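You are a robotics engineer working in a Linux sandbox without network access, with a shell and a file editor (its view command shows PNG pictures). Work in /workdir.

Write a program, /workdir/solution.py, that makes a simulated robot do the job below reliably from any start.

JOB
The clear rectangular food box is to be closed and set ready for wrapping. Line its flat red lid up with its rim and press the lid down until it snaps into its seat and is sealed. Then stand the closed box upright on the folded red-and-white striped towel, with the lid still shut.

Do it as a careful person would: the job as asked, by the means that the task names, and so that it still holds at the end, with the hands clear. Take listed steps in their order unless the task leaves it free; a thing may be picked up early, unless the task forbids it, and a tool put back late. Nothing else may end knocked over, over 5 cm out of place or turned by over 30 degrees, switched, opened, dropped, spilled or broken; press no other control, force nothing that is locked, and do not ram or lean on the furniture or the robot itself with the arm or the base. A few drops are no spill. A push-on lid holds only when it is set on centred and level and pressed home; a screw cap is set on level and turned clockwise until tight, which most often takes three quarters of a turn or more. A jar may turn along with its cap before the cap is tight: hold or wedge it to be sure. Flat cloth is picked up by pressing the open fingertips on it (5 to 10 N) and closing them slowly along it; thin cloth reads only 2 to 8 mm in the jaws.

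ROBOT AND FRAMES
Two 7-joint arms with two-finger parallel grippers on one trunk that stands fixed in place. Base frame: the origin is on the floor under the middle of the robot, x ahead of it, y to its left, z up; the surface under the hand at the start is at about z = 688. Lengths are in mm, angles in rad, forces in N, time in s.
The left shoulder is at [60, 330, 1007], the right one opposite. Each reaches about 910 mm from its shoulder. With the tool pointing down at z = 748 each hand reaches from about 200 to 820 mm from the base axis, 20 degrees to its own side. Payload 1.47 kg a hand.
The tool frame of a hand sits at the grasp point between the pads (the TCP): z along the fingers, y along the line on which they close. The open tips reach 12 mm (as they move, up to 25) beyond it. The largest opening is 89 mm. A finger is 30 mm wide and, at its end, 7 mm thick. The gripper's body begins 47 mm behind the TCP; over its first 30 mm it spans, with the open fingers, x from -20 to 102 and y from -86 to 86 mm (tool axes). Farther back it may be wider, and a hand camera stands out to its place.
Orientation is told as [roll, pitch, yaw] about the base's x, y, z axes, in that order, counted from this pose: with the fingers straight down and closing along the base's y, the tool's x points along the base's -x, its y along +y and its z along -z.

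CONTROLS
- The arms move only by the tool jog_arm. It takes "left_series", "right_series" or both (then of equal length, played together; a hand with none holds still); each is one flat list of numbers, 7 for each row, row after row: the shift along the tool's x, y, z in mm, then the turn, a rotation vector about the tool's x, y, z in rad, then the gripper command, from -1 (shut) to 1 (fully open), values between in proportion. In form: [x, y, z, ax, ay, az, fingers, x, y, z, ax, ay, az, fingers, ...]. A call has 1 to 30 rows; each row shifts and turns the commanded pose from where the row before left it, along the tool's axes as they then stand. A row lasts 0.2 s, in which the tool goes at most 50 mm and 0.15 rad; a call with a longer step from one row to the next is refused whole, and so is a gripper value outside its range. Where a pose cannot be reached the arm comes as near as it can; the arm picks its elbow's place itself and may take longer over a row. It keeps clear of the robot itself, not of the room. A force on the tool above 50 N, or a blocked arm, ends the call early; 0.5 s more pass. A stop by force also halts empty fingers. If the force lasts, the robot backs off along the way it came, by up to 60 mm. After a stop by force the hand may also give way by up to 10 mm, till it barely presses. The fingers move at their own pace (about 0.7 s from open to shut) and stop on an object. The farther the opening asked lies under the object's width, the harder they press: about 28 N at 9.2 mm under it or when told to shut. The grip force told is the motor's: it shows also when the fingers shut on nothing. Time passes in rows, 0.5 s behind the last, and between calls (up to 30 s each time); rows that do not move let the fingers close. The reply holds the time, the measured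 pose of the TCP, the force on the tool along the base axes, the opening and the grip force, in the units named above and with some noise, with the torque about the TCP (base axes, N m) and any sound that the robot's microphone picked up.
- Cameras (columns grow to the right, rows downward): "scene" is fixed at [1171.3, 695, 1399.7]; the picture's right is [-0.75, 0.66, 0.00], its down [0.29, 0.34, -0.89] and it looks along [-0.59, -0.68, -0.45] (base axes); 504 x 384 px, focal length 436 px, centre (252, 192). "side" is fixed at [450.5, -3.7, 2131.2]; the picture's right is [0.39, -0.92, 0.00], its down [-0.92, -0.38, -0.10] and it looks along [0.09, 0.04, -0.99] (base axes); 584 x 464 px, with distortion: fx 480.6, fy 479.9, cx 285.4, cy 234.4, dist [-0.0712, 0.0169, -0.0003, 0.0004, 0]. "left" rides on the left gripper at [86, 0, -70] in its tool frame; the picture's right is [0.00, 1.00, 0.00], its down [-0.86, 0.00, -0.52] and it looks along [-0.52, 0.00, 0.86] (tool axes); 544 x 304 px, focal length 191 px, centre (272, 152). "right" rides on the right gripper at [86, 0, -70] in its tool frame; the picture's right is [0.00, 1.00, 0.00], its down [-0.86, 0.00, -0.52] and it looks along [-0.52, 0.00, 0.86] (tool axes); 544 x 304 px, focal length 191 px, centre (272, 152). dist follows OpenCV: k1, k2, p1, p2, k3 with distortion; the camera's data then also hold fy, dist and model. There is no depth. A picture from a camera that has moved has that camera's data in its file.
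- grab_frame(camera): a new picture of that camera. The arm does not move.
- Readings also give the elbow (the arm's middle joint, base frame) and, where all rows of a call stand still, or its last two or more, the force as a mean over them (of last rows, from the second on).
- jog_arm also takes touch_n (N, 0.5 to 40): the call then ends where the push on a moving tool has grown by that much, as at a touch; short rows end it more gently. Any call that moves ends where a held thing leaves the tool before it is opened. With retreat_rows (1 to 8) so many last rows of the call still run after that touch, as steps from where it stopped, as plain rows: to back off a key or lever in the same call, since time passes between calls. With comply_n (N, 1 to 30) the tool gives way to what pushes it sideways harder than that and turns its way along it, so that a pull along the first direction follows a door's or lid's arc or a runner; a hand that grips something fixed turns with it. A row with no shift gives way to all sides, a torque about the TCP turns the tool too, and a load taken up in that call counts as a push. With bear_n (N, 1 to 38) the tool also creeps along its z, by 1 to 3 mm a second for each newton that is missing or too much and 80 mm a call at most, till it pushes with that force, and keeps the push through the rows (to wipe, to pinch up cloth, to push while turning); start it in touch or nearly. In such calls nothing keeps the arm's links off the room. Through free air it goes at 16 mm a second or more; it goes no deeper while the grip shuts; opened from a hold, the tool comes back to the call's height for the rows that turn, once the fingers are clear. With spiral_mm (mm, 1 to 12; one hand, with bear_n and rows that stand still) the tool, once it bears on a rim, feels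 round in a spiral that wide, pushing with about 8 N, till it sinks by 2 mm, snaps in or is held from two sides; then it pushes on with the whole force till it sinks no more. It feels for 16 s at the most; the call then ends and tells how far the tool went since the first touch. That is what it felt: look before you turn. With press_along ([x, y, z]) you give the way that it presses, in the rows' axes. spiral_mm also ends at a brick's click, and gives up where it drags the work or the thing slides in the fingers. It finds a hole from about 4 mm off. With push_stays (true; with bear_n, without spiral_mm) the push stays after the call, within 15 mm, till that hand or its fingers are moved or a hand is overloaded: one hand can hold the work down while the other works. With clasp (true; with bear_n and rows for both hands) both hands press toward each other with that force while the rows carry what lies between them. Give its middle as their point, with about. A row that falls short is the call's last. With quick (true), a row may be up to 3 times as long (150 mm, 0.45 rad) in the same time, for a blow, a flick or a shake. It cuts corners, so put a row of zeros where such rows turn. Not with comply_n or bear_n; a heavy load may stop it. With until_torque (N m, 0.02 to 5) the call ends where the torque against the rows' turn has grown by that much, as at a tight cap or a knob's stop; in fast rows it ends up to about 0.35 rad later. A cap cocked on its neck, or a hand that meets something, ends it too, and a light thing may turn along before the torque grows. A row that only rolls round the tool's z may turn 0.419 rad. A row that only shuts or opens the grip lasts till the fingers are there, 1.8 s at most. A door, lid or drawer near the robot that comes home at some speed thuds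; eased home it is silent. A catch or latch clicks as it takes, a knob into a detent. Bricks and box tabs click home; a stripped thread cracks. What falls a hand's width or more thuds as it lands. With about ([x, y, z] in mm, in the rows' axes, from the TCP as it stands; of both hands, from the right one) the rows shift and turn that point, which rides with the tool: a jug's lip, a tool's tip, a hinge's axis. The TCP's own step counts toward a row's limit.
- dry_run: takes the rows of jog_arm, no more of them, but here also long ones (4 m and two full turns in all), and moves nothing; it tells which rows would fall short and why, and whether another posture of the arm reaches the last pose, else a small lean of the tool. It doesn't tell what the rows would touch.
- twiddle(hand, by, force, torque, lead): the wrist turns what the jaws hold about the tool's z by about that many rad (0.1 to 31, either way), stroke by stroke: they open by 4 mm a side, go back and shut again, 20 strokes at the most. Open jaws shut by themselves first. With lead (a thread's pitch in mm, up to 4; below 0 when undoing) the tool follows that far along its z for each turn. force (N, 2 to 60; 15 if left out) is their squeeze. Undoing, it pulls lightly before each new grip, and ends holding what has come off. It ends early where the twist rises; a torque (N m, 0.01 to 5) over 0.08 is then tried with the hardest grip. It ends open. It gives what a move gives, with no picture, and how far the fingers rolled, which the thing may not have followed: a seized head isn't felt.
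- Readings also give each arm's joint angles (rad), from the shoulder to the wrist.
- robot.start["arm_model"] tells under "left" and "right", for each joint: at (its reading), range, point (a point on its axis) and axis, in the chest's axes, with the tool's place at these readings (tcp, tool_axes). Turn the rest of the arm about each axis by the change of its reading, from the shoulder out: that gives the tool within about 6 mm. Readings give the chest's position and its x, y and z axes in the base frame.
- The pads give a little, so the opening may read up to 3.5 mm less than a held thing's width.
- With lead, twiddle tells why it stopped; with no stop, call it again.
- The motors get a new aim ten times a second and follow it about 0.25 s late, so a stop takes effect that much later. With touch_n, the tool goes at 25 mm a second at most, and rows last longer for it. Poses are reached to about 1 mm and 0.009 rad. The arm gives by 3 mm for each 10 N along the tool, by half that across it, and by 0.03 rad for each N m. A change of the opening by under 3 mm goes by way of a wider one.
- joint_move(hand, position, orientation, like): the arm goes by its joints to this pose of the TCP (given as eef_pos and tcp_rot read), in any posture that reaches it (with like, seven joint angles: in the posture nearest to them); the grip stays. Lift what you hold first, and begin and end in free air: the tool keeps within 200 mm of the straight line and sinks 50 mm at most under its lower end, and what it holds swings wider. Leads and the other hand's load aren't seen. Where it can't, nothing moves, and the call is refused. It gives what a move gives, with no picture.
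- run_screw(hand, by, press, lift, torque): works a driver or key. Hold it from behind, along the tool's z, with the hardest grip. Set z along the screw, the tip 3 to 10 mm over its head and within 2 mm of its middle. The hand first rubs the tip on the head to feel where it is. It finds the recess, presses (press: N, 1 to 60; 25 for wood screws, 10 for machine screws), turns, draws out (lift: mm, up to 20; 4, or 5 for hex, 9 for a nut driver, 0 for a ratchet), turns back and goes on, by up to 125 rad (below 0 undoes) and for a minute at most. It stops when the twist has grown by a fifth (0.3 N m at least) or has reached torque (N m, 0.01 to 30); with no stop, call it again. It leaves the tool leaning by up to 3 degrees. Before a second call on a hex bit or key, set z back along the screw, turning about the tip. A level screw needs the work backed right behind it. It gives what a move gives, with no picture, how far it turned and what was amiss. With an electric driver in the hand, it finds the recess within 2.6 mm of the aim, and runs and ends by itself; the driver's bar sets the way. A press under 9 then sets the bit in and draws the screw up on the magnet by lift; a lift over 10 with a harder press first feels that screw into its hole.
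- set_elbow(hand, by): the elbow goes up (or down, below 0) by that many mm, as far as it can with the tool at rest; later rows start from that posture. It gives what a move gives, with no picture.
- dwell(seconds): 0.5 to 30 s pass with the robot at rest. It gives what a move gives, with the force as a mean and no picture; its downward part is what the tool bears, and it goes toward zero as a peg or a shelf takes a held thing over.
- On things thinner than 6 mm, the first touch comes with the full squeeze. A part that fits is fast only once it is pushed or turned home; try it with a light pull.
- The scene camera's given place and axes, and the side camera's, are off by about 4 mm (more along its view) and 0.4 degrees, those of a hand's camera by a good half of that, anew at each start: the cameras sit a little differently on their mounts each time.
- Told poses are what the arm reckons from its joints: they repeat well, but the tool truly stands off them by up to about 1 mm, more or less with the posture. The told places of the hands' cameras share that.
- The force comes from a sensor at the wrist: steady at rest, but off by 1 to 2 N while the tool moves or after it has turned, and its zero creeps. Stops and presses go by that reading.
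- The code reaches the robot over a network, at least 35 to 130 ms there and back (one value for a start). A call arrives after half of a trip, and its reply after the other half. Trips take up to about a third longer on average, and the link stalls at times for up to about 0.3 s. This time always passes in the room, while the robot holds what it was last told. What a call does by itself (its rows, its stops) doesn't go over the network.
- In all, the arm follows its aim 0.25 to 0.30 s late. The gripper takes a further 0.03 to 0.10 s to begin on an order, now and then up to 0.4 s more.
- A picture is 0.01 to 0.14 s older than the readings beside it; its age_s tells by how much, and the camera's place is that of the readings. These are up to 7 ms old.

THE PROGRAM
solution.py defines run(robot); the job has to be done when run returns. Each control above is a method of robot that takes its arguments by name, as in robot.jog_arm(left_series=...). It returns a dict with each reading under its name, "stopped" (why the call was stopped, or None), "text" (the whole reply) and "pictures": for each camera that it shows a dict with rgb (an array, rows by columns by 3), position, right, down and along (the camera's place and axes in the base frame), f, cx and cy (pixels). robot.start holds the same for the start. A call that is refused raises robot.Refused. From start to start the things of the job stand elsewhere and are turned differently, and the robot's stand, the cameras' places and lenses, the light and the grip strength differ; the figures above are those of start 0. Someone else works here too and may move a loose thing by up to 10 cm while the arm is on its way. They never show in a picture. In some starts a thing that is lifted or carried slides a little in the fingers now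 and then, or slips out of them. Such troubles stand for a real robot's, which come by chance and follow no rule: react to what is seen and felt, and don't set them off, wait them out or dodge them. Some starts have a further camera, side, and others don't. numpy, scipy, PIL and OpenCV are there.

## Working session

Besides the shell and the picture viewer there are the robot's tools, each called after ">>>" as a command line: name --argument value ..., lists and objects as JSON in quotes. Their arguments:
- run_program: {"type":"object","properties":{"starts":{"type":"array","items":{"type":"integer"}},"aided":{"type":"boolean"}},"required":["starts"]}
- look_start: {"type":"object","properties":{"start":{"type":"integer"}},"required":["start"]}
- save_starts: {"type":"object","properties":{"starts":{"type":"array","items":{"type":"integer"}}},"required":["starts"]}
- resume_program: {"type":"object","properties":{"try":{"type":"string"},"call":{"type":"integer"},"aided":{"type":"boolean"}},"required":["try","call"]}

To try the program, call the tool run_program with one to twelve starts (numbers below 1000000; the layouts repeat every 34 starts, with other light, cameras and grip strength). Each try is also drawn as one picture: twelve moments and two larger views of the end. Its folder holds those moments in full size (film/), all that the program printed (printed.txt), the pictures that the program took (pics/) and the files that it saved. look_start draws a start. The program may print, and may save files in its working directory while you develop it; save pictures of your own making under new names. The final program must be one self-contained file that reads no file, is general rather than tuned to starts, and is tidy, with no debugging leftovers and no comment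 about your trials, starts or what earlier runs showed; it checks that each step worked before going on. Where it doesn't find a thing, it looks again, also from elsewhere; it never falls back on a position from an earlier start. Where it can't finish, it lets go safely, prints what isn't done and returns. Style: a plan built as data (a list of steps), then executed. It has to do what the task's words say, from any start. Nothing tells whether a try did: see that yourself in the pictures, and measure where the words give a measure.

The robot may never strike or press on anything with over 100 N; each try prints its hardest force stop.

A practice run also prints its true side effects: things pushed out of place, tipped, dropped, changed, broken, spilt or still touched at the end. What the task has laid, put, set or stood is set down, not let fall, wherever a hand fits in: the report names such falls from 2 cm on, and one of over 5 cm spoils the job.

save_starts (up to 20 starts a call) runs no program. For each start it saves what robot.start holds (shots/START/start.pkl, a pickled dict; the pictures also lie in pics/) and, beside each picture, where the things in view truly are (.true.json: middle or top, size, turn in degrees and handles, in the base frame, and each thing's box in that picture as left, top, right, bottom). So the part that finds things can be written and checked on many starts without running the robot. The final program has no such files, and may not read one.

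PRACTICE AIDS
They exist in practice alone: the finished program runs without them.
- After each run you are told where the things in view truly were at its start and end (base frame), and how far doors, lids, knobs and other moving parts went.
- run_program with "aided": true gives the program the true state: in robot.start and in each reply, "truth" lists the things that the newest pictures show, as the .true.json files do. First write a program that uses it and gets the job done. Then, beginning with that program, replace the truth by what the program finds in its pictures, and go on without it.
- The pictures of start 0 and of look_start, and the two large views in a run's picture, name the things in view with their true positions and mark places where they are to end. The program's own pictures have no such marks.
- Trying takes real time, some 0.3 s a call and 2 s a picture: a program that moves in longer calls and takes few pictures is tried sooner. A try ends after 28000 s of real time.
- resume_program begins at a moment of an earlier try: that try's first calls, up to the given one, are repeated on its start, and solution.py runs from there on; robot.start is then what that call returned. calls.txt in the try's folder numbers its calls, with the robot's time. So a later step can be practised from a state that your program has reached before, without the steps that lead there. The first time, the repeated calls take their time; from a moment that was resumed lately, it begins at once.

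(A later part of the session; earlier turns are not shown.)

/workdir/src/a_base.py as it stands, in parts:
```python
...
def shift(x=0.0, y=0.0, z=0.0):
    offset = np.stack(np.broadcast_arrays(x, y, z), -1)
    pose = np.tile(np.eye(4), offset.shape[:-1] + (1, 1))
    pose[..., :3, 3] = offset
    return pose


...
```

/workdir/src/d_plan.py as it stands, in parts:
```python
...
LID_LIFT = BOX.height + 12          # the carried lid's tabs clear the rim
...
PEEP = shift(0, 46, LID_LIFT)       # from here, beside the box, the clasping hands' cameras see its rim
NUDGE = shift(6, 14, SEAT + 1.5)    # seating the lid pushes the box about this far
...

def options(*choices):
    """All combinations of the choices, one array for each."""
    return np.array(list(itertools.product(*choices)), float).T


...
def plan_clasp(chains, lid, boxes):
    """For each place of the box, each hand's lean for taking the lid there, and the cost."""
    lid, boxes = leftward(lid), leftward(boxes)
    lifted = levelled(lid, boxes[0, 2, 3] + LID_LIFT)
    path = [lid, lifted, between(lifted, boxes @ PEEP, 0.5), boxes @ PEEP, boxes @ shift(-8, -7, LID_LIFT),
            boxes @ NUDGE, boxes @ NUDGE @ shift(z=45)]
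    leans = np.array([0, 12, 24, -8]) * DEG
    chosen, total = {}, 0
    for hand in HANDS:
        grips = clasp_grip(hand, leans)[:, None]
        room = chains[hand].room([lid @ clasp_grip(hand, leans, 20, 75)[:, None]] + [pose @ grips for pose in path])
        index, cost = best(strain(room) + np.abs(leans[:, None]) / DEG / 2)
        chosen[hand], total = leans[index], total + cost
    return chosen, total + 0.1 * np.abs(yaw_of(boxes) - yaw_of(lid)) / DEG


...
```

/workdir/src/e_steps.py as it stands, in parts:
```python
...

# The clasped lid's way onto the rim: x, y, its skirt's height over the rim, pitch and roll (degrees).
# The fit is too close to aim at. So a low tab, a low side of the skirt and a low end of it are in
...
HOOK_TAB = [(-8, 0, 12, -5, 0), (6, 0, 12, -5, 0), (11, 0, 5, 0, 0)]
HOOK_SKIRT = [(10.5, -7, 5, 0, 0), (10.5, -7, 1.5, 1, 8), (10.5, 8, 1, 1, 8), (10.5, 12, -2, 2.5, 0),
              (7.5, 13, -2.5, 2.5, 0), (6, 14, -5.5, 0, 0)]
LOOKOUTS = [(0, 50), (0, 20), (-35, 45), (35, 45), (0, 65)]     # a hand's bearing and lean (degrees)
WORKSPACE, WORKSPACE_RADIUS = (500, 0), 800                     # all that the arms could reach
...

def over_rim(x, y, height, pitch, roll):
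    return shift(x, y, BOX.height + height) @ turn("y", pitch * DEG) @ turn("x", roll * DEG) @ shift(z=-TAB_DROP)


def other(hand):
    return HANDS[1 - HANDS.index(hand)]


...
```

```bash
cd /workdir; awk '/look 19 /,/look 20 /' runs/029_start3/log.txt | cut -c1-260
```

```text
##           look 19 ('left', 'right') t 112.5 [0.0, 0.0] 
##             box   at [527.2 276.5 909.3] yaw 89.9 tilt 0.0 q 1.07  ERR [-0.8  0.5 -0.2] yaw -0.1 (tilt 0.0)
##             lid   at [481.6 274.6 983.4] yaw 89.6 tilt 0.8 q [0.78 0.86]  ERR [-1.7  0.6 -0.1] yaw -0.4 (tilt 0.0)
77 t=115.4 jog_arm seat_lid>carry_lid>hold_lid>clasp {'left_series': 9, 'right_series': 9, 'clasp': True, 'bear_n': 15}
      left  p [530.0, 367.3, 1023.9] r [7.6, -7.8, 178.4] F [-0.3, 15.0, 1.1] T [0.21, -0.02, 0.0] w 0.0 g 22 q [-0.26, 0.1, 0.13, 1.73, 0.1, 1.46, -0.16]
      right p [528.2, 167.1, 1003.4] r [-17.5, -0.1, 179.0] F [-0.2, -14.9, -1.6] T [-0.25, -0.06, -0.01] w 0.0 g 23 q [0.44, 0.62, 0.47, 1.21, -0.07, 1.14, 0.84]
      truth [('food b', [528.0, 276.0, 940.0], 90.0, 0), ('lid', [530.0, 268.0, 1001.0], -90.0, 6)]
78 t=120.0 jog_arm seat_lid>carry_lid>hold_lid>clasp {'left_series': 20, 'right_series': 20, 'clasp': True, 'bear_n': 15}
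      left  p [529.2, 388.1, 999.8] r [12.4, -7.7, 178.1] F [-0.4, 14.6, -0.2] T [0.24, -0.01, -0.06] w 0.0 g 22 q [-0.3, 0.14, 0.1, 1.77, 0.17, 1.42, -0.26]
      right p [527.0, 187.0, 999.0] r [-12.8, -0.1, 179.1] F [0.2, -15.1, -0.1] T [-0.2, -0.03, -0.02] w 0.0 g 23 q [0.56, 0.75, 0.42, 0.98, -0.14, 1.29, 0.9]
      truth [('food b', [528.0, 286.0, 940.0], 90.0, 0), ('lid', [528.0, 287.0, 987.0], -90.0, 0)]
79 t=123.0 jog_arm seat_lid>carry_lid>hold_lid>clasp {'left_series': 23, 'right_series': 23, 'clasp': True, 'bear_n': 15}
      left  p [538.7, 388.3, 992.7] r [14.2, -14.7, 177.3] F [-0.4, 14.2, -0.6] T [0.18, 0.02, -0.07] w 0.0 g 23 q [-0.29, 0.28, 0.1, 1.59, 0.15, 1.58, -0.23]
      right p [534.8, 187.2, 996.6] r [-11.6, -6.1, 179.1] F [0.2, -14.8, 0.6] T [-0.15, -0.08, 0.0] w 0.0 g 23 q [0.64, 1.01, 0.41, 0.5, -0.13, 1.59, 0.87]
      truth [('food b', [528.0, 287.0, 940.0], 89.0, 0), ('lid', [535.0, 287.0, 982.0], -91.0, 6)]
      | right hand out of reach, approached as far as the arm can: row 12 (row 12: the arm is stretched; short by 0.0 mm and 0.017 rad)
##           setback: the hands could not carry the lid on
80 t=124.9 jog_arm put_lid_back>carry_lid>hold_lid>clasp {'left_series': 6, 'right_series': 6, 'clasp': True, 'bear_n': 15}
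      left  p [534.6, 387.6, 1016.1] r [12.4, -8.0, 177.7] F [0.1, 14.7, -0.2] T [0.21, 0.02, -0.01] w 0.0 g 22 q [-0.3, 0.15, 0.1, 1.7, 0.16, 1.48, -0.26]
      right p [532.2, 186.5, 1011.6] r [-12.4, -0.2, 179.2] F [-0.1, -15.0, -0.6] T [-0.2, -0.03, -0.02] w 0.0 g 23 q [0.59, 0.79, 0.41, 0.86, -0.15, 1.37, 0.89]
      truth [('food b', [528.0, 287.0, 940.0], 89.0, 0), ('lid', [534.0, 286.0, 1001.0], -90.0, 1)]
81 t=129.1 jog_arm ferry_lid>carry_lid>hold_lid>clasp {'left_series': 18, 'right_series': 18, 'clasp': True, 'bear_n': 15}
      left  p [433.9, 418.4, 1016.1] r [12.8, -7.8, 177.8] F [-0.3, 14.9, -0.3] T [0.25, 0.01, -0.07] w 0.0 g 22 q [-0.36, -0.15, 0.03, 2.04, 0.16, 1.46, -0.39]
      right p [430.5, 217.2, 1013.2] r [-12.3, -0.3, 179.3] F [0.1, -15.5, -0.4] T [-0.2, -0.03, -0.02] w 0.0 g 23 q [0.63, 0.56, 0.44, 1.25, -0.12, 1.2, 1.04]
      truth [('food b', [528.0, 287.0, 940.0], 89.0, 0), ('lid', [433.0, 317.0, 1002.0], -91.0, 1)]
82 t=133.3 jog_arm ferry_lid>carry_lid>hold_lid>clasp {'left_series': 18, 'right_series': 18, 'clasp': True, 'bear_n': 15}
      left  p [332.2, 451.4, 1014.9] r [12.7, -7.5, 178.2] F [-0.3, 14.3, -0.5] T [0.19, 0.01, -0.06] w 0.0 g 23 q [-0.42, -0.43, -0.08, 2.29, 0.1, 1.5, -0.52]
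      right p [329.1, 250.0, 1014.6] r [-12.5, -0.1, 179.9] F [0.1, -14.4, -0.2] T [-0.2, -0.04, -0.02] w 0.0 g 22 q [0.74, 0.45, 0.48, 1.42, -0.12, 1.12, 1.2]
      truth [('food b', [528.0, 287.0, 940.0], 89.0, 0), ('lid', [331.0, 350.0, 1002.0], -91.0, 0)]
83 t=136.6 jog_arm put_lid_back>carry_lid>hold_lid>clasp {'left_series': 13, 'right_series': 13, 'clasp': True, 'bear_n': 15}
      left  p [332.3, 452.6, 944.5] r [12.7, -7.5, 178.4] F [-0.4, 14.6, -0.1] T [0.23, 0.01, -0.05] w 0.0 g 22 q [-0.42, -0.38, -0.09, 2.45, 0.1, 1.29, -0.55]
      right p [331.1, 251.3, 941.9] r [-12.5, -0.2, 179.9] F [0.4, -15.1, -0.3] T [-0.18, -0.02, -0.02] w 0.0 g 22 q [0.74, 0.5, 0.46, 1.56, -0.14, 0.94, 1.2]
      truth [('food b', [528.0, 287.0, 940.0], 89.0, 0), ('lid', [332.0, 351.0, 931.0], -90.0, 1)]
84 t=138.1 jog_arm let_go>put_lid_back>spread_hands>move {'left_series': 4, 'right_series': 4}
      left  p [331.5, 460.2, 943.0] r [13.4, -7.7, 178.1] F [-0.1, -0.1, -0.2] T [0.01, -0.01, 0.01] w 0.0 g 22 q [-0.43, -0.36, -0.1, 2.44, 0.1, 1.3, -0.57]
      right p [327.4, 243.6, 946.0] r [-13.2, -0.1, -179.8] F [-0.1, -0.1, 0.0] T [0.02, -0.03, 0.01] w 0.0 g 23 q [0.72, 0.46, 0.47, 1.61, -0.13, 0.91, 1.19]
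      truth [('food b', [528.0, 287.0, 940.0], 89.0, 0), ('lid', [329.0, 351.0, 928.0], -92.0, 0)]
85 t=139.3 jog_arm let_go>put_lid_back>spread_hands>move {'left_series': 3, 'right_series': 3}
      left  p [333.0, 467.6, 944.2] r [12.7, -7.4, 178.7] F [0.2, -0.3, -0.2] T [0.03, 0.03, -0.01] w 0.0 g 23 q [-0.44, -0.35, -0.11, 2.43, 0.09, 1.29, -0.57]
      right p [331.4, 237.0, 942.0] r [-12.6, 0.0, -179.8] F [-0.2, 0.1, 0.1] T [-0.02, -0.04, 0.01] w 0.0 g 23 q [0.71, 0.45, 0.46, 1.63, -0.13, 0.91, 1.18]
      truth [('food b', [528.0, 287.0, 940.0], 89.0, 0), ('lid', [329.0, 351.0, 928.0], -92.0, 0)]
86 t=140.6 jog_arm let_go>put_lid_back>spread_hands>move {'left_series': 3, 'right_series': 3}
      left  p [332.0, 473.9, 989.8] r [12.7, -7.7, 178.2] F [-0.4, 0.0, -0.2] T [-0.01, -0.05, 0.02] w 0.0 g 23 q [-0.44, -0.37, -0.12, 2.32, 0.07, 1.43, -0.57]
      right p [331.1, 229.2, 986.4] r [-12.5, -0.5, 179.7] F [-0.1, -0.2, 0.0] T [0.02, -0.01, 0.0] w 0.0 g 23 q [0.7, 0.4, 0.48, 1.57, -0.09, 1.02, 1.17]
      truth [('food b', [528.0, 287.0, 940.0], 89.0, 0), ('lid', [329.0, 351.0, 928.0], -92.0, 0)]
87 t=141.6 jog_arm let_go>rise>move {'left_series': 2}
      left  p [332.0, 474.0, 1058.3] r [12.7, -7.7, 178.2] F [-0.1, -0.2, -0.4] T [0.03, 0.0, 0.0] w 0.0 g 23 q [-0.43, -0.39, -0.12, 2.13, 0.07, 1.62, -0.55]
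      truth [('food b', [528.0, 287.0, 940.0], 89.0, 0), ('lid', [329.0, 351.0, 928.0], -92.0, 0)]
88 t=142.7 jog_arm let_go>rise>move {'right_series': 2}
      right p [330.4, 229.3, 1059.2] r [-12.5, -0.5, 179.7] F [-0.2, 0.4, -0.4] T [-0.04, -0.04, 0.0] w 0.0 g 23 q [0.71, 0.38, 0.48, 1.38, -0.08, 1.22, 1.17]
      truth [('food b', [528.0, 287.0, 940.0], 89.0, 0), ('lid', [329.0, 351.0, 928.0], -92.0, 0)]
89 t=143.5 jog_arm let_go>park>rise>move {'left_series': 1}
      left  p [332.0, 474.3, 1089.6] r [12.7, -7.7, 178.2] F [0.1, -0.3, 0.0] T [0.04, 0.02, -0.01] w 0.0 g 23 q [-0.42, -0.38, -0.12, 2.03, 0.07, 1.71, -0.55]
      truth [('food b', [528.0, 287.0, 940.0], 89.0, 0), ('lid', [329.0, 351.0, 928.0], -92.0, 0)]
90 t=146.5 jog_arm let_go>park>travel>move {'left_series': 12}
      left  p [389.6, 330.2, 1237.8] r [0.1, 50.0, -179.5] F [0.0, -0.4, 0.1] T [0.04, 0.01, 0.05] w 0.0 g 23 q [-0.32, -1.08, 0.15, 2.42, 0.34, 0.94, -0.26]
      truth [('food b', [528.0, 287.0, 940.0], 89.0, 0), ('lid', [329.0, 351.0, 928.0], -92.0, 0)]
91 t=147.5 jog_arm let_go>park>rise>move {'right_series': 1}
      right p [330.4, 229.3, 1089.5] r [-12.5, -0.4, 179.7] F [-0.4, -0.1, 0.3] T [-0.01, -0.06, -0.01] w 0.0 g 23 q [0.73, 0.39, 0.48, 1.28, -0.09, 1.31, 1.18]
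      truth [('food b', [528.0, 287.0, 940.0], 89.0, 0), ('lid', [329.0, 351.0, 928.0], -92.0, 0)]
92 t=151.7 jog_arm let_go>park>travel>move {'right_series': 18}
      right p [390.2, -329.3, 1238.6] r [0.0, 49.9, -179.8] F [-1.5, 0.5, 1.2] T [-0.04, 0.0, -0.1] w 0.0 g 22 q [0.36, -1.08, -0.16, 2.42, -0.38, 0.95, 0.3]
      truth [('food b', [528.0, 287.0, 940.0], 89.0, 0), ('lid', [329.0, 351.0, 928.0], -92.0, 0)]
##  151.7 s  find the lid, the box and the towel
93 t=153.5 jog_arm survey>travel>move {'left_series': 6, 'right_series': 6}
      left  p [390.3, 330.4, 1237.1] r [0.1, 49.8, 179.8] F [0.0, -0.3, -0.3] T [0.02, -0.03, 0.04] w 88.8 g 0 q [-0.31, -1.07, 0.14, 2.42, 0.34, 0.94, -0.27]
      right p [390.1, -329.1, 1237.8] r [0.1, 50.0, -179.8] F [-1.6, 0.4, 1.3] T [-0.06, 0.0, -0.1] w 88.8 g 0 q [0.36, -1.08, -0.16, 2.42, -0.38, 0.95, 0.3]
      truth [('food b', [528.0, 287.0, 940.0], 89.0, 0), ('lid', [329.0, 351.0, 928.0], -92.0, 0)]
94 grab left
95 grab right
##           look 20 ('left', 'right') t 153.5 [88.8, 88.8] {'left': array([-0.6 , -2.12,  1.59]), 'right': array([-1.45, -2.29, -1.04])}
```

```bash
cd /workdir; python - <<'EOF'
def rep(a,b,n=1):
    global s
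    assert s.count(a)==n,(a,s.count(a))
    s=s.replace(a,b)
p='/workdir/src/e_steps.py'; s=open(p).read()
i=s.index("# The clasped lid's way"); j=s.index("LOOKOUTS = ")
hooks=s[i:j]; s=s[:i]+s[j:]
i=s.index("def over_rim"); j=s.index("def other(")
fn=s[i:j]; s=s[:i]+s[j:]
open(p,'w').write(s)
p='/workdir/src/d_plan.py'; s=open(p).read()
rep("\n\ndef options(", "\n"+hooks+"\n\n"+fn+"def options(")
rep('''boxes @ PEEP, boxes @ shift(-8, -7, LID_LIFT),
            boxes @ NUDGE, boxes @ NUDGE @ shift(z=45)]''','''boxes @ PEEP, boxes @ over_rim(*HOOK_TAB[0]),
            boxes @ over_rim(*HOOK_SKIRT[1]), boxes @ NUDGE, boxes @ NUDGE @ shift(z=45)]''')
open(p,'w').write(s)
EOF
src/mk.sh b_eyes.py z_debug.py; cat dev/p1.py
```

```text
import pickle, json, glob, time, sys
for f in ('a_base','c_arms','d_plan'): exec(open(f'/workdir/src/{f}.py').read())
np.set_printoptions(precision=2, suppress=True, linewidth=170)
def truth(i):
    th={}
    for f in glob.glob(f'/workdir/shots/{i}/pics/*.true.json'):
        for t in json.load(open(f))['things']: th[t['name']]=t
    return {k:place(*th[n]['centre'][:2],910,th[n]['yaw']*DEG) for k,n in (('box','food box'),('lid','lid'),('towel','folded tea towel'))}, th
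class Rb: pass
def rig(i):
    r=Rb(); r.start=pickle.load(open(f'/workdir/shots/{i}/start.pkl','rb')); return Rig(r)
def pp(T): return '(%.0f,%.0f,%.0f°)'%(T[0,3],T[1,3],yaw_of(T)/DEG)
if __name__=='__main__':
  for i in range(20):
    g=rig(i); w,th=truth(i); t=time.time(); ch=g.chains
    W=work_place(ch,w['box'],w['lid'],w['towel']); t1=time.time()-t
    le,c1=plan_clasp(ch,w['lid'],W[None]); sw,c2=plan_carry(ch,W[None],w['towel'],w['lid'])
    hand,tk,cr,path=plan_slide(ch,w['box'],W,w['lid'])
    F=np.linalg.inv(leftward(w['lid']))@W
    print(i,'box',pp(w['box']),'W',pp(W),'s,n %.0f %.0f'%(F[0,3],-F[1,3]),'clasp',[round(le[h][0]/DEG) for h in HANDS],c1.round(),'carry',sw/DEG,c2.round(),'slide',hand,at(tk).round(),'lean %.0f'%(math.acos(-tk[2,2])/DEG),len(path),'t %.1f %.1f'%(t1,time.time()-t))
```

>>> run_program --starts '[35,36,37,38,39,40,41,42,43,44,45,46]' --aided true

```text
start 35: the program ran to its end; ended at 215 s after 155 calls; force stops 0; side effects: none; picture: runs/030_start35/film.png
truly, at the start (base frame, mm): food box middle [739.0, -186.0, 940.0], turned -30.0 degrees; folded tea towel middle [755.0, 133.0, 918.0], turned 100.0 degrees; lid middle [516.0, -21.0, 928.0], turned -135.0 degrees
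truly, at the end (base frame, mm): food box middle [748.0, 135.0, 957.0], turned -58.0 degrees; folded tea towel middle [755.0, 133.0, 918.0], turned 100.0 degrees
truly, parts that move: wide unit top drawer slides from 0 (shut) to 420 (open) mm: 0 at the start, 0 to 0 on the way, 0 at the end
setback: the box is 79 mm from where it was
Done: the closed box stands on the towel.

start 36: the program ran to its end; ended at 145 s after 115 calls; force stops 0; side effects: none; picture: runs/030_start36/film.png
truly, at the start (base frame, mm): food box middle [726.0, -274.0, 940.0], turned 162.0 degrees; folded tea towel middle [827.0, 197.0, 918.0], turned -136.0 degrees; spray boost button middle [252.0, -812.0, 1164.0], slid to -0.0 (shut 0.0, open 2.0); spray head middle [264.0, -825.0, 1159.0], slid to -0.0 (shut 0.0, open 70.0); tap spout middle [357.0, -920.0, 1256.0], turned to -0.0 degrees (shut 0.0, open 75.0); lid middle [516.0, -21.0, 928.0], turned -135.0 degrees; soap pump middle [693.0, -762.0, 1092.0], slid to -0.0 (shut 0.0, open 13.0); tap lever middle [361.0, -1034.0, 1049.0], turned to 0.0 degrees (shut 0.0, open 32.0); steel pot middle [278.0, -659.0, 764.0], turned -135.0 degrees; mug middle [410.0, -645.0, 772.0], turned -94.0 degrees
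truly, at the end (base frame, mm): food box middle [829.0, 200.0, 957.0], turned 117.0 degrees; folded tea towel middle [827.0, 197.0, 918.0], turned -136.0 degrees
truly, parts that move: spray boost button slides from 0 (shut) to 2 (open) mm: -0 at the start, -0 to -0 on the way, -0 at the end; spray head slides from 0 (shut) to 70 (open) mm: -0 at the start, -0 to -0 on the way, -0 at the end; tap spout turns from 0 (shut) to 75 (open) degrees: -0 at the start, -0 to -0 on the way, -0 at the end; soap pump slides from 0 (shut) to 13 (open) mm: -0 at the start, -0 to -0 on the way, -0 at the end; tap lever turns from 0 (shut) to 32 (open) degrees: 0 at the start, 0 to 0 on the way, 0 at the end; wide unit top drawer slides from 0 (shut) to 420 (open) mm: 0 at the start, 0 to 0 on the way, 0 at the end; dial turns from 0 (shut) to 355 (open) degrees: 0 at the start, 0 to 0 on the way, 0 at the end
Done: the closed box stands on the towel.

start 37: the program ran to its end; ended at 180 s after 130 calls; force stops 0; side effects: none; picture: runs/030_start37/film.png
truly, at the start (base frame, mm): food box middle [610.0, 409.0, 940.0], turned 49.0 degrees; folded tea towel middle [384.0, 552.0, 918.0], turned 67.0 degrees; lid middle [330.0, 350.0, 928.0], turned -90.0 degrees; tumbler middle [585.0, 565.0, 956.0], turned -90.0 degrees; mug middle [588.0, 675.0, 965.0], turned -150.0 degrees
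truly, at the end (base frame, mm): food box middle [388.0, 543.0, 957.0], turned 118.0 degrees; folded tea towel middle [384.0, 552.0, 918.0], turned 67.0 degrees; lid middle [388.0, 543.0, 986.0], turned -63.0 degrees; spray boost button middle [702.0, -396.0, 1164.0], slid to -0.0 (shut 0.0, open 2.0); spray head middle [720.0, -397.0, 1159.0], slid to -0.0 (shut 0.0, open 70.0); tumbler middle [585.0, 565.0, 956.0], turned -90.0 degrees
truly, parts that move: spray boost button slides from 0 (shut) to 2 (open) mm: -0 at the start, -0 to -0 on the way, -0 at the end; spray head slides from 0 (shut) to 70 (open) mm: -0 at the start, -0 to -0 on the way, -0 at the end; wide unit top drawer slides from 0 (shut) to 420 (open) mm: 0 at the start, 0 to 0 on the way, 0 at the end
setback: a finger met something on its way to the box's wall
Done: the closed box stands on the towel.

start 38: the program ran to its end; ended at 146 s after 111 calls; force stops 0; side effects: none; picture: runs/030_start38/film.png
truly, at the start (base frame, mm): food box middle [548.0, 251.0, 940.0], turned 28.0 degrees; folded tea towel middle [365.0, 595.0, 918.0], turned 153.0 degrees; lid middle [330.0, 300.0, 928.0], turned -90.0 degrees; spray head middle [720.0, -447.0, 1159.0], slid to -0.0 (shut 0.0, open 70.0); tumbler middle [585.0, 515.0, 956.0], turned -90.0 degrees
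truly, at the end (base frame, mm): food box middle [363.0, 602.0, 957.0], turned 119.0 degrees; folded tea towel middle [365.0, 595.0, 918.0], turned 154.0 degrees; spray boost button middle [702.0, -446.0, 1164.0], slid to -0.0 (shut 0.0, open 2.0); spray head middle [720.0, -447.0, 1159.0], slid to -0.0 (shut 0.0, open 70.0); lid middle [363.0, 602.0, 986.0], turned -61.0 degrees; tumbler middle [585.0, 515.0, 956.0], turned -90.0 degrees
truly, parts that move: spray head slides from 0 (shut) to 70 (open) mm: -0 at the start, -0 to -0 on the way, -0 at the end; spray boost button slides from 0 (shut) to 2 (open) mm: -0 at the start, -0 to -0 on the way, -0 at the end; wide unit top drawer slides from 0 (shut) to 420 (open) mm: 0 at the start, 0 to 0 on the way, 0 at the end
Done: the closed box stands on the towel.

start 39: the program ran to its end; ended at 150 s after 114 calls; force stops 0; side effects: none; picture: runs/030_start39/film.png
truly, at the start (base frame, mm): food box middle [770.0, -245.0, 940.0], turned 14.0 degrees; folded tea towel middle [713.0, 89.0, 918.0], turned 52.0 degrees; lid middle [516.0, -21.0, 928.0], turned -135.0 degrees
truly, at the end (base frame, mm): food box middle [708.0, 87.0, 957.0], turned 117.0 degrees; folded tea towel middle [713.0, 89.0, 918.0], turned 52.0 degrees
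truly, parts that move: wide unit top drawer slides from 0 (shut) to 420 (open) mm: 0 at the start, 0 to 0 on the way, 0 at the end
Done: the closed box stands on the towel.

start 40: the program ran to its end; ended at 176 s after 130 calls; force stops 0; side effects: none; picture: runs/030_start40/film.png
truly, at the start (base frame, mm): food box middle [812.0, -278.0, 940.0], turned 50.0 degrees; folded tea towel middle [763.0, 180.0, 918.0], turned -58.0 degrees; lid middle [516.0, -21.0, 928.0], turned -135.0 degrees
truly, at the end (base frame, mm): food box middle [765.0, 175.0, 957.0], turned 121.0 degrees; folded tea towel middle [763.0, 180.0, 918.0], turned -58.0 degrees
truly, parts that move: wide unit top drawer slides from 0 (shut) to 420 (open) mm: 0 at the start, 0 to 0 on the way, 0 at the end
setback: a finger met something on its way to the box's wall
Done: the closed box stands on the towel.

start 41: the program ran to its end; ended at 198 s after 137 calls; force stops 0; side effects: none; picture: runs/030_start41/film.png
truly, at the start (base frame, mm): food box middle [767.0, -276.0, 940.0], turned -55.0 degrees; folded tea towel middle [794.0, 168.0, 918.0], turned -19.0 degrees; spray boost button middle [252.0, -812.0, 1164.0], slid to -0.0 (shut 0.0, open 2.0); spray head middle [264.0, -825.0, 1159.0], slid to -0.0 (shut 0.0, open 70.0); lid middle [516.0, -21.0, 928.0], turned -135.0 degrees; tap spout middle [357.0, -920.0, 1256.0], turned to -0.0 degrees (shut 0.0, open 75.0)
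truly, at the end (base frame, mm): food box middle [789.0, 166.0, 957.0], turned -64.0 degrees; folded tea towel middle [794.0, 168.0, 918.0], turned -19.0 degrees
truly, parts that move: spray boost button slides from 0 (shut) to 2 (open) mm: -0 at the start, -0 to -0 on the way, -0 at the end; spray head slides from 0 (shut) to 70 (open) mm: -0 at the start, -0 to -0 on the way, -0 at the end; tap spout turns from 0 (shut) to 75 (open) degrees: -0 at the start, -0 to -0 on the way, -0 at the end; wide unit top drawer slides from 0 (shut) to 420 (open) mm: 0 at the start, 0 to 0 on the way, 0 at the end; soap pump slides from 0 (shut) to 13 (open) mm: -0 at the start, -0 to -0 on the way, -0 at the end; dial turns from 0 (shut) to 355 (open) degrees: 0 at the start, 0 to 0 on the way, 0 at the end
setback: the box is not to be seen
Done: the closed box stands on the towel.

start 42: the program ran to its end; ended at 200 s after 154 calls; force stops 0; side effects: none; picture: runs/030_start42/film.png
truly, at the start (base frame, mm): food box middle [711.0, -297.0, 940.0], turned -113.0 degrees; folded tea towel middle [757.0, 125.0, 918.0], turned 105.0 degrees; spray head middle [299.0, -860.0, 1159.0], slid to -0.0 (shut 0.0, open 70.0); tap spout middle [392.0, -955.0, 1256.0], turned to -0.0 degrees (shut 0.0, open 75.0); lid middle [552.0, -56.0, 928.0], turned -135.0 degrees; steel pot middle [313.0, -695.0, 764.0], turned -135.0 degrees; mug middle [445.0, -681.0, 772.0], turned -94.0 degrees; wooden cup middle [390.0, -588.0, 751.0], turned -115.0 degrees; mug middle [460.0, -532.0, 772.0], turned -16.0 degrees; mug middle [528.0, -735.0, 772.0], turned -37.0 degrees; tap lever middle [396.0, -1069.0, 1049.0], turned to 0.0 degrees (shut 0.0, open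 32.0); tall cut glass middle [566.0, -651.0, 785.0], turned -123.0 degrees; short glass middle [509.0, -590.0, 754.0], turned -105.0 degrees
truly, at the end (base frame, mm): food box middle [756.0, 118.0, 957.0], turned -62.0 degrees; folded tea towel middle [757.0, 125.0, 918.0], turned 105.0 degrees
truly, parts that move: spray head slides from 0 (shut) to 70 (open) mm: -0 at the start, -0 to -0 on the way, -0 at the end; tap spout turns from 0 (shut) to 75 (open) degrees: -0 at the start, -0 to -0 on the way, -0 at the end; tap lever turns from 0 (shut) to 32 (open) degrees: 0 at the start, 0 to 0 on the way, 0 at the end; wide unit top drawer slides from 0 (shut) to 420 (open) mm: 0 at the start, 0 to 0 on the way, 0 at the end
setback: the lid is not to be seen
Done: the closed box stands on the towel.

start 43: the program ran to its end; ended at 218 s after 156 calls; force stops 0; side effects: none; picture: runs/030_start43/film.png
truly, at the start (base frame, mm): food box middle [718.0, -268.0, 940.0], turned 21.0 degrees; folded tea towel middle [725.0, 91.0, 918.0], turned -69.0 degrees; spray head middle [264.0, -825.0, 1159.0], slid to -0.0 (shut 0.0, open 70.0); tap spout middle [357.0, -920.0, 1256.0], turned to -0.0 degrees (shut 0.0, open 75.0); lid middle [516.0, -21.0, 928.0], turned -135.0 degrees; steel pot middle [278.0, -659.0, 764.0], turned -135.0 degrees; mug middle [410.0, -645.0, 772.0], turned -94.0 degrees; tap temperature knob middle [366.0, -1029.0, 991.0], turned to -0.0 degrees (shut -45.0, open 45.0); mug middle [492.0, -700.0, 772.0], turned -37.0 degrees; wooden cup middle [355.0, -553.0, 751.0], turned -115.0 degrees; mug middle [425.0, -497.0, 772.0], turned -16.0 degrees; tall cut glass middle [531.0, -616.0, 785.0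], turned -123.0 degrees; wine glass middle [524.0, -770.0, 814.0], turned -135.0 degrees; hand soap bottle middle [696.0, -762.0, 992.0], turned -123.0 degrees
truly, at the end (base frame, mm): food box middle [725.0, 88.0, 957.0], turned 118.0 degrees; folded tea towel middle [725.0, 91.0, 918.0], turned -69.0 degrees
truly, parts that move: spray head slides from 0 (shut) to 70 (open) mm: -0 at the start, -0 to -0 on the way, -0 at the end; tap spout turns from 0 (shut) to 75 (open) degrees: -0 at the start, -0 to -0 on the way, -0 at the end; tap temperature knob turns from -45 (shut) to 45 (open) degrees: -0 at the start, -0 to -0 on the way, -0 at the end; wide unit top drawer slides from 0 (shut) to 420 (open) mm: 0 at the start, 0 to 0 on the way, 0 at the end
setback: the box is 83 mm from where it was
Done: the closed box stands on the towel.

start 44: the program ran to its end; ended at 151 s after 114 calls; force stops 0; side effects: none; picture: runs/030_start44/film.png
truly, at the start (base frame, mm): food box middle [709.0, -256.0, 940.0], turned -17.0 degrees; folded tea towel middle [777.0, 213.0, 918.0], turned -47.0 degrees; lid middle [481.0, -56.0, 928.0], turned -135.0 degrees
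truly, at the end (base frame, mm): food box middle [780.0, 209.0, 957.0], turned -64.0 degrees; folded tea towel middle [777.0, 213.0, 918.0], turned -47.0 degrees
truly, parts that move: wide unit top drawer slides from 0 (shut) to 420 (open) mm: 0 at the start, 0 to 0 on the way, 0 at the end; dial turns from 0 (shut) to 355 (open) degrees: 0 at the start, 0 to 0 on the way, 0 at the end
Done: the closed box stands on the towel.

start 45: the program ran to its end; ended at 166 s after 127 calls; force stops 0; side effects: none; picture: runs/030_start45/film.png
truly, at the start (base frame, mm): food box middle [607.0, 325.0, 940.0], turned 145.0 degrees; folded tea towel middle [378.0, 633.0, 918.0], turned 109.0 degrees; lid middle [330.0, 300.0, 928.0], turned -90.0 degrees; tumbler middle [585.0, 515.0, 956.0], turned -90.0 degrees; spray boost button middle [702.0, -446.0, 1164.0], slid to -0.0 (shut 0.0, open 2.0); spray head middle [720.0, -447.0, 1159.0], slid to -0.0 (shut 0.0, open 70.0); mug middle [588.0, 625.0, 965.0], turned -150.0 degrees
truly, at the end (base frame, mm): food box middle [379.0, 633.0, 957.0], turned 124.0 degrees; folded tea towel middle [378.0, 633.0, 918.0], turned 110.0 degrees; spray boost button middle [702.0, -446.0, 1164.0], slid to -0.0 (shut 0.0, open 2.0); spray head middle [720.0, -447.0, 1159.0], slid to -0.0 (shut 0.0, open 70.0); lid middle [379.0, 633.0, 986.0], turned -56.0 degrees; tumbler middle [607.0, 499.0, 956.0], turned -75.0 degrees
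truly, parts that move: spray boost button slides from 0 (shut) to 2 (open) mm: -0 at the start, -0 to -0 on the way, -0 at the end; spray head slides from 0 (shut) to 70 (open) mm: -0 at the start, -0 to -0 on the way, -0 at the end; wide unit top drawer slides from 0 (shut) to 420 (open) mm: 0 at the start, 0 to 0 on the way, 0 at the end
setback: the box is 60 mm from where it was
Done: the closed box stands on the towel.

start 46: the program ran to its end; ended at 160 s after 114 calls; force stops 0; side effects: none; picture: runs/030_start46/film.png
truly, at the start (base frame, mm): food box middle [773.0, -230.0, 940.0], turned -40.0 degrees; folded tea towel middle [905.0, 208.0, 918.0], turned 55.0 degrees; lid middle [552.0, -56.0, 928.0], turned -135.0 degrees
truly, at the end (base frame, mm): food box middle [903.0, 206.0, 957.0], turned -43.0 degrees; folded tea towel middle [905.0, 208.0, 918.0], turned 55.0 degrees
truly, parts that move: wide unit top drawer slides from 0 (shut) to 420 (open) mm: 0 at the start, 0 to 0 on the way, 0 at the end; dial turns from 0 (shut) to 355 (open) degrees: 0 at the start, 0 to 0 on the way, 0 at the end
Done: the closed box stands on the towel.
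```

```bash
cd /workdir; for s in 37 40 41 42; do echo "== $s"; grep -B7 -A10 "setback" runs/030_start$s/notes.txt | cut -c1-170; done
```

```text
== 37
          look 3 ('left',) t 11.8 [88.8, 88.8] 
            lid   at [330.7 349.7 911.4] yaw 89.9 tilt 0.9 q [1.]  ERR [ 0.6 -0.1  1.9] yaw -0.1 (tilt 0.0)
  11.8 s  slide the box to where both arms reach
          look 4 ('left',) t 13.9 [88.8, 88.8] 
            box   at [609.6 408.5 911. ] yaw 48.9 tilt 0.0 q 0.97  ERR [-0.4 -0.5  1.5] yaw -0.1 (tilt 0.0)
          look 5 ('left',) t 20.2 [39.9, 88.8] 
            box   at [616.1 393.5 910.6] yaw 49.6 tilt 0.0 q 0.84  ERR [-9.9 28.5  1.1] yaw 0.6 (tilt 0.0)
          setback: a finger met something on its way to the box's wall
  31.4 s  find the lid, the box and the towel
          look 6 ('left', 'right') t 33.3 [88.8, 88.8] {'left': array([-0.15,  0.18, -1.06]), 'right': array([ 0.57, -1.04,  0.39])}
          look 7 ('scene', 'side') t 33.3 [88.8, 88.8] 
            lid   at [332.7 349.  912. ] yaw 89.9 tilt 0.9 q [1.   0.   1.   0.81]  ERR [ 2.4 -1.   2.5] yaw -0.1 (tilt 0.0)
            box   at [639.6 323.6 912. ] yaw 48.9 tilt 0.0 q 1.8  ERR [-0.4 -1.4  2.5] yaw -0.1 (tilt 0.0)
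            towel at [388. 544. 912.] yaw 65.5 tilt 0.0 q [2.09 2.11]  ERR [ 4.  -8.   2.5] yaw -1.5 (tilt 0.0)
  33.3 s  look at the lid from close by
          look 8 ('left',) t 39.8 [88.8, 88.8] 
            lid   at [331.  350.4 911.9] yaw 90.0 tilt 1.0 q [1.]  ERR [1.  0.8 2.4] yaw -0.0 (tilt 0.0)
  39.8 s  slide the box to where both arms reach
== 40
          look 3 ('right',) t 12.9 [88.7, 88.7] 
            lid   at [515.7 -21.  909.7] yaw 45.0 tilt 0.3 q [1.]  ERR [-0.4 -0.   0.2] yaw -0.0 (tilt 0.0)
  12.9 s  slide the box to where both arms reach
          look 4 ('right',) t 16.2 [88.7, 88.7] 
            box   at [ 812.2 -278.   909.5] yaw 49.7 tilt 0.0 q 0.94  ERR [ 0.2 -0.   0. ] yaw -0.3 (tilt 0.0)
          look 5 ('right',) t 20.7 [88.7, 40.1] 
            box   at [ 811.3 -278.4  909.4] yaw 49.9 tilt 0.0 q 0.52  ERR [-0.7 -0.4 -0.1] yaw -0.1 (tilt 0.0)
          setback: a finger met something on its way to the box's wall
  29.6 s  find the lid, the box and the towel
          look 6 ('left', 'right') t 31.4 [88.7, 88.7] {'left': array([3.58, 0.03, 0.93]), 'right': array([ 1.71, -1.86, -1.38])}
          look 7 ('scene', 'side') t 31.4 [88.7, 88.7] 
            lid   at [516.  -20.3 909.5] yaw 45.2 tilt 0.1 q [1. 1. 1. 1.]  ERR [-0.1  0.7  0. ] yaw 0.2 (tilt 0.0)
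            box   at [ 805.  -222.   909.6] yaw 49.8 tilt 0.0 q 1.58  ERR [0.  0.  0.1] yaw -0.2 (tilt 0.0)
            towel at [764.  176.  909.5] yaw 32.7 tilt 0.0 q [3.14 3.12]  ERR [ 1. -4.  0.] yaw 0.7 (tilt 0.0)
  31.4 s  look at the lid from close by
          look 8 ('right',) t 38.7 [88.7, 88.7] 
            lid   at [516.1 -20.8 911.1] yaw 45.0 tilt 0.4 q [1.]  ERR [0.1 0.1 1.6] yaw 0.0 (tilt 0.0)
  38.7 s  slide the box to where both arms reach
== 41
  13.0 s  slide the box to where both arms reach
          look 4 ('right',) t 16.4 [88.8, 88.8] 
            box   at [ 766.5 -275.9  910.7] yaw 124.5 tilt 0.0 q 0.93  ERR [-0.5  0.1  1.2] yaw -0.5 (tilt 0.0)
          look 5 ('right',) t 23.9 [88.8, 39.6] 
            box   at [ 764.9 -275.4  910.6] yaw 124.5 tilt 0.0 q 0.74  ERR [-2.1  0.6  1.1] yaw -0.5 (tilt 0.0)
          look 6 ('right',) t 27.6 [88.8, 39.6] 
            box   at [ 770.5 -284.3  910.6] yaw 131.1 tilt 0.0 q 0.06  ERR [10.5 65.7  1.1] yaw 7.1 (tilt 0.0)
          setback: the box is not to be seen
  36.0 s  find the lid, the box and the towel
          look 7 ('left', 'right') t 37.9 [88.8, 88.8] {'left': array([-0.32,  2.16,  2.46]), 'right': array([-0.2 , -1.12,  3.2 ])}
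          look 8 ('scene', 'side') t 37.9 [88.8, 88.8] 
            lid   at [514.7 -20.1 912.1] yaw 45.4 tilt 0.2 q [1. 1. 1. 1.]  ERR [-1.3  0.9  2.6] yaw 0.4 (tilt 0.0)
            box   at [ 756.4 -348.2  912.1] yaw 123.9 tilt 0.0 q 1.56  ERR [-3.6  1.8  2.6] yaw -0.1 (tilt 0.0)
            towel at [788.  168.  912.1] yaw 73.6 tilt 0.0 q [3.23 3.29]  ERR [-6.   0.   2.6] yaw 2.6 (tilt 0.0)
  37.9 s  look at the lid from close by
          look 9 ('right',) t 45.7 [88.8, 88.8] 
            lid   at [515.6 -20.9 911. ] yaw 45.0 tilt 0.0 q [1.]  ERR [-0.4  0.1  1.5] yaw 0.0 (tilt 0.0)
  45.7 s  slide the box to where both arms reach
== 42
 116.8 s  stand the box on the towel
          look 20 ('left',) t 117.8 [78.8, 0.0] 
            lid   at [ 624.7 -180.9  967.1] yaw 102.6 tilt 12.5 q [1.]  ERR [0.4 1.2 0.1] yaw -0.4 (tilt 13.0)
          look 21 ('left', 'right', 'scene', 'side') t 117.8 [78.8, 0.0] 
            towel at [748. 120. 910.] yaw 16.4 tilt 0.0 q [2.12 2.11]  ERR [-9.  -5.   0.5] yaw 1.4 (tilt 0.0)
          look 22 ('left',) t 119.8 [79.6, 0.0] 
            lid   at [ 585.6 -109.1  985.4] yaw -73.2 tilt 18.9 q [0.45]  ERR [ 3.7 -1.   5.9] yaw 3.8 (tilt 27.0)
          setback: the lid is not to be seen
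          look 23 ('left',) t 130.9 [88.9, 0.0] 
            lid   at [ 584.4 -111.1  952.5] yaw 103.1 tilt 0.6 q [1.]  ERR [ 1.3  1.8 -0. ] yaw 0.1 (tilt 0.0)
 139.5 s  find the lid, the box and the towel
          look 24 ('left', 'right') t 143.8 [88.9, 88.9] {'left': array([-0.74,  1.63,  0.55]), 'right': array([-3.91, -1.29,  4.38])}
          look 25 ('scene', 'side') t 143.8 [88.9, 88.9] 
            lid   at [ 582.5 -112.4  952.2] yaw 103.2 tilt 0.5 q [1. 1. 1. 1.]  ERR [-0.6  0.5 -0.3] yaw 0.2 (tilt 0.0)
            towel at [756.  120.  910.4] yaw 16.4 tilt 0.0 q [3.2  3.19]  ERR [-1.  -5.   0.9] yaw 1.4 (tilt 0.0)
 143.8 s  look at the lid from close by
          look 26 ('right',) t 147.7 [88.9, 88.9] 
            lid   at [ 583.1 -112.3  953.7] yaw 103.6 tilt 0.3 q [1.]  ERR [0.  0.7 1.2] yaw 0.6 (tilt 0.0)
```

```bash
cd /workdir; cut -c1-170 runs/030_start45/notes.txt | head -50
```

```text
   0.0 s  find the lid, the box and the towel
          look 1 ('left', 'right') t 5.4 [88.8, 88.8] {'left': array([-1.47,  1.52,  1.23]), 'right': array([ 2.46, -0.34,  0.91])}
          look 2 ('scene', 'side') t 5.4 [88.8, 88.8] 
            lid   at [330.3 299.  911.3] yaw 90.0 tilt 0.1 q [1.   0.1  1.   0.96]  ERR [ 0.3 -1.   1.8] yaw -0.0 (tilt 0.0)
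            box   at [605.4 322.3 911.3] yaw 145.0 tilt 0.0 q 1.92  ERR [-1.6 -2.7  1.8] yaw 0.0 (tilt 0.0)
            towel at [380.  632.  911.3] yaw 16.4 tilt 0.0 q [2.22 0.  ]  ERR [ 2.  -1.   1.8] yaw -2.6 (tilt 0.0)
   5.4 s  look at the lid from close by
          look 3 ('left',) t 10.9 [88.8, 88.8] 
            lid   at [329.7 299.1 913.5] yaw 89.5 tilt 2.1 q [1.]  ERR [ 0.3 -0.5  3.9] yaw -0.5 (tilt 0.0)
  10.9 s  slide the box to where both arms reach
          look 4 ('left',) t 12.9 [88.8, 88.8] 
            box   at [607.2 323.9 913. ] yaw 144.6 tilt 0.0 q 1.0  ERR [ 0.2 -1.1  3.5] yaw -0.4 (tilt 0.0)
          look 5 ('left',) t 17.7 [40.0, 88.8] 
            box   at [663.4 336.8 912.6] yaw 143.1 tilt 0.0 q 0.54  ERR [-1.6 -2.2  3.1] yaw 0.1 (tilt 0.0)
          setback: the box is 60 mm from where it was
  23.0 s  find the lid, the box and the towel
          look 6 ('left', 'right') t 24.8 [88.8, 88.8] {'left': array([-1.56,  0.79,  1.22]), 'right': array([ 2.32, -0.38,  0.61])}
          look 7 ('scene', 'side') t 24.8 [88.8, 88.8] 
            lid   at [330.3 299.6 911.9] yaw 90.0 tilt 0.0 q [1.   0.16 1.   0.96]  ERR [ 0.4 -0.4  2.4] yaw -0.0 (tilt 0.0)
            box   at [665.4 336.9 911.8] yaw 143.4 tilt 0.0 q 1.66  ERR [-1.6 -2.1  2.3] yaw 0.4 (tilt 0.0)
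            towel at [372.  632.  911.9] yaw 16.4 tilt 0.0 q [2.2 2.1]  ERR [-6.  -1.   2.4] yaw -2.6 (tilt 0.0)
  24.8 s  look at the lid from close by
          look 8 ('left',) t 31.1 [88.8, 88.8] 
            lid   at [329.8 300.  913.5] yaw 89.5 tilt 2.1 q [1.]  ERR [0.3 0.5 4. ] yaw -0.5 (tilt 0.0)
  31.1 s  slide the box to where both arms reach
          look 9 ('left',) t 34.3 [88.8, 88.8] 
            box   at [666.9 338.9 912.9] yaw 142.7 tilt 0.0 q 0.92  ERR [-0.1 -0.1  3.4] yaw -0.3 (tilt 0.0)
          look 10 ('left',) t 39.5 [40.5, 88.8] 
            box   at [668.7 338.9 912.6] yaw 142.9 tilt 0.0 q 0.62  ERR [ 1.7 -0.1  3.1] yaw -0.1 (tilt 0.0)
          look 11 ('left',) t 42.8 [40.0, 88.8] 
            box   at [668.3 338.7 912.3] yaw 142.8 tilt 0.0 q 0.57  ERR [ 1.3 -0.3  2.8] yaw -0.2 (tilt 0.0)
          look 12 ('left',) t 56.6 [88.8, 88.8] 
            box   at [457.3 316.2 912.7] yaw 80.1 tilt 0.0 q 1.0  ERR [-0.7 -0.8  3.2] yaw 0.1 (tilt 0.0)
  56.6 s  pick up the lid
          look 13 ('left', 'right') t 62.0 [0.0, 0.0] 
            lid   at [329.5 300.1 911. ] yaw 89.8 tilt 1.7 q [1. 1.]  ERR [0.  0.2 1.5] yaw -0.2 (tilt 0.0)
          look 14 ('left', 'right') t 63.6 [0.0, 0.0] 
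            lid   at [329.8 300.3 910.5] yaw 89.8 tilt 1.0 q [1. 1.]  ERR [0.1 0.4 1. ] yaw -0.2 (tilt 0.0)
          look 15 ('left', 'right') t 65.9 [0.0, 0.0] 
            lid   at [329.8 300.2 910.3] yaw 90.0 tilt 0.7 q [0.81 0.96]  ERR [0.  0.3 0.8] yaw -0.0 (tilt 0.0)
  71.7 s  line the lid up with the rim
          look 16 ('left', 'right') t 75.1 [0.0, 0.0] 
            box   at [457.  316.5 910.3] yaw 80.4 tilt 0.0 q 0.88  ERR [-1.  -0.5  0.8] yaw 0.4 (tilt 0.0)
            lid   at [410.1 325.2 984.5] yaw 80.7 tilt 0.8 q [0.8  0.85]  ERR [-0.1  0.2  1. ] yaw -0.3 (tilt 0.0)
          look 17 ('left', 'right') t 97.6 [0.0, 0.0] 
            lid   at [443.1 323.6 952.5] yaw 78.9 tilt 0.3 q [1. 1.]  ERR [-1.   0.6 -0. ] yaw -0.1 (tilt 0.0)
  97.6 s  press the lid home
          look 18 ('left',) t 106.1 [0.0, 0.0] 
            lid   at [444.6 323.3 953.7] yaw 78.7 tilt 0.6 q [0.97]  ERR [0.4 0.3 1.2] yaw -0.3 (tilt 0.0)
          look 19 ('left',) t 114.9 [0.0, 0.0] 
```

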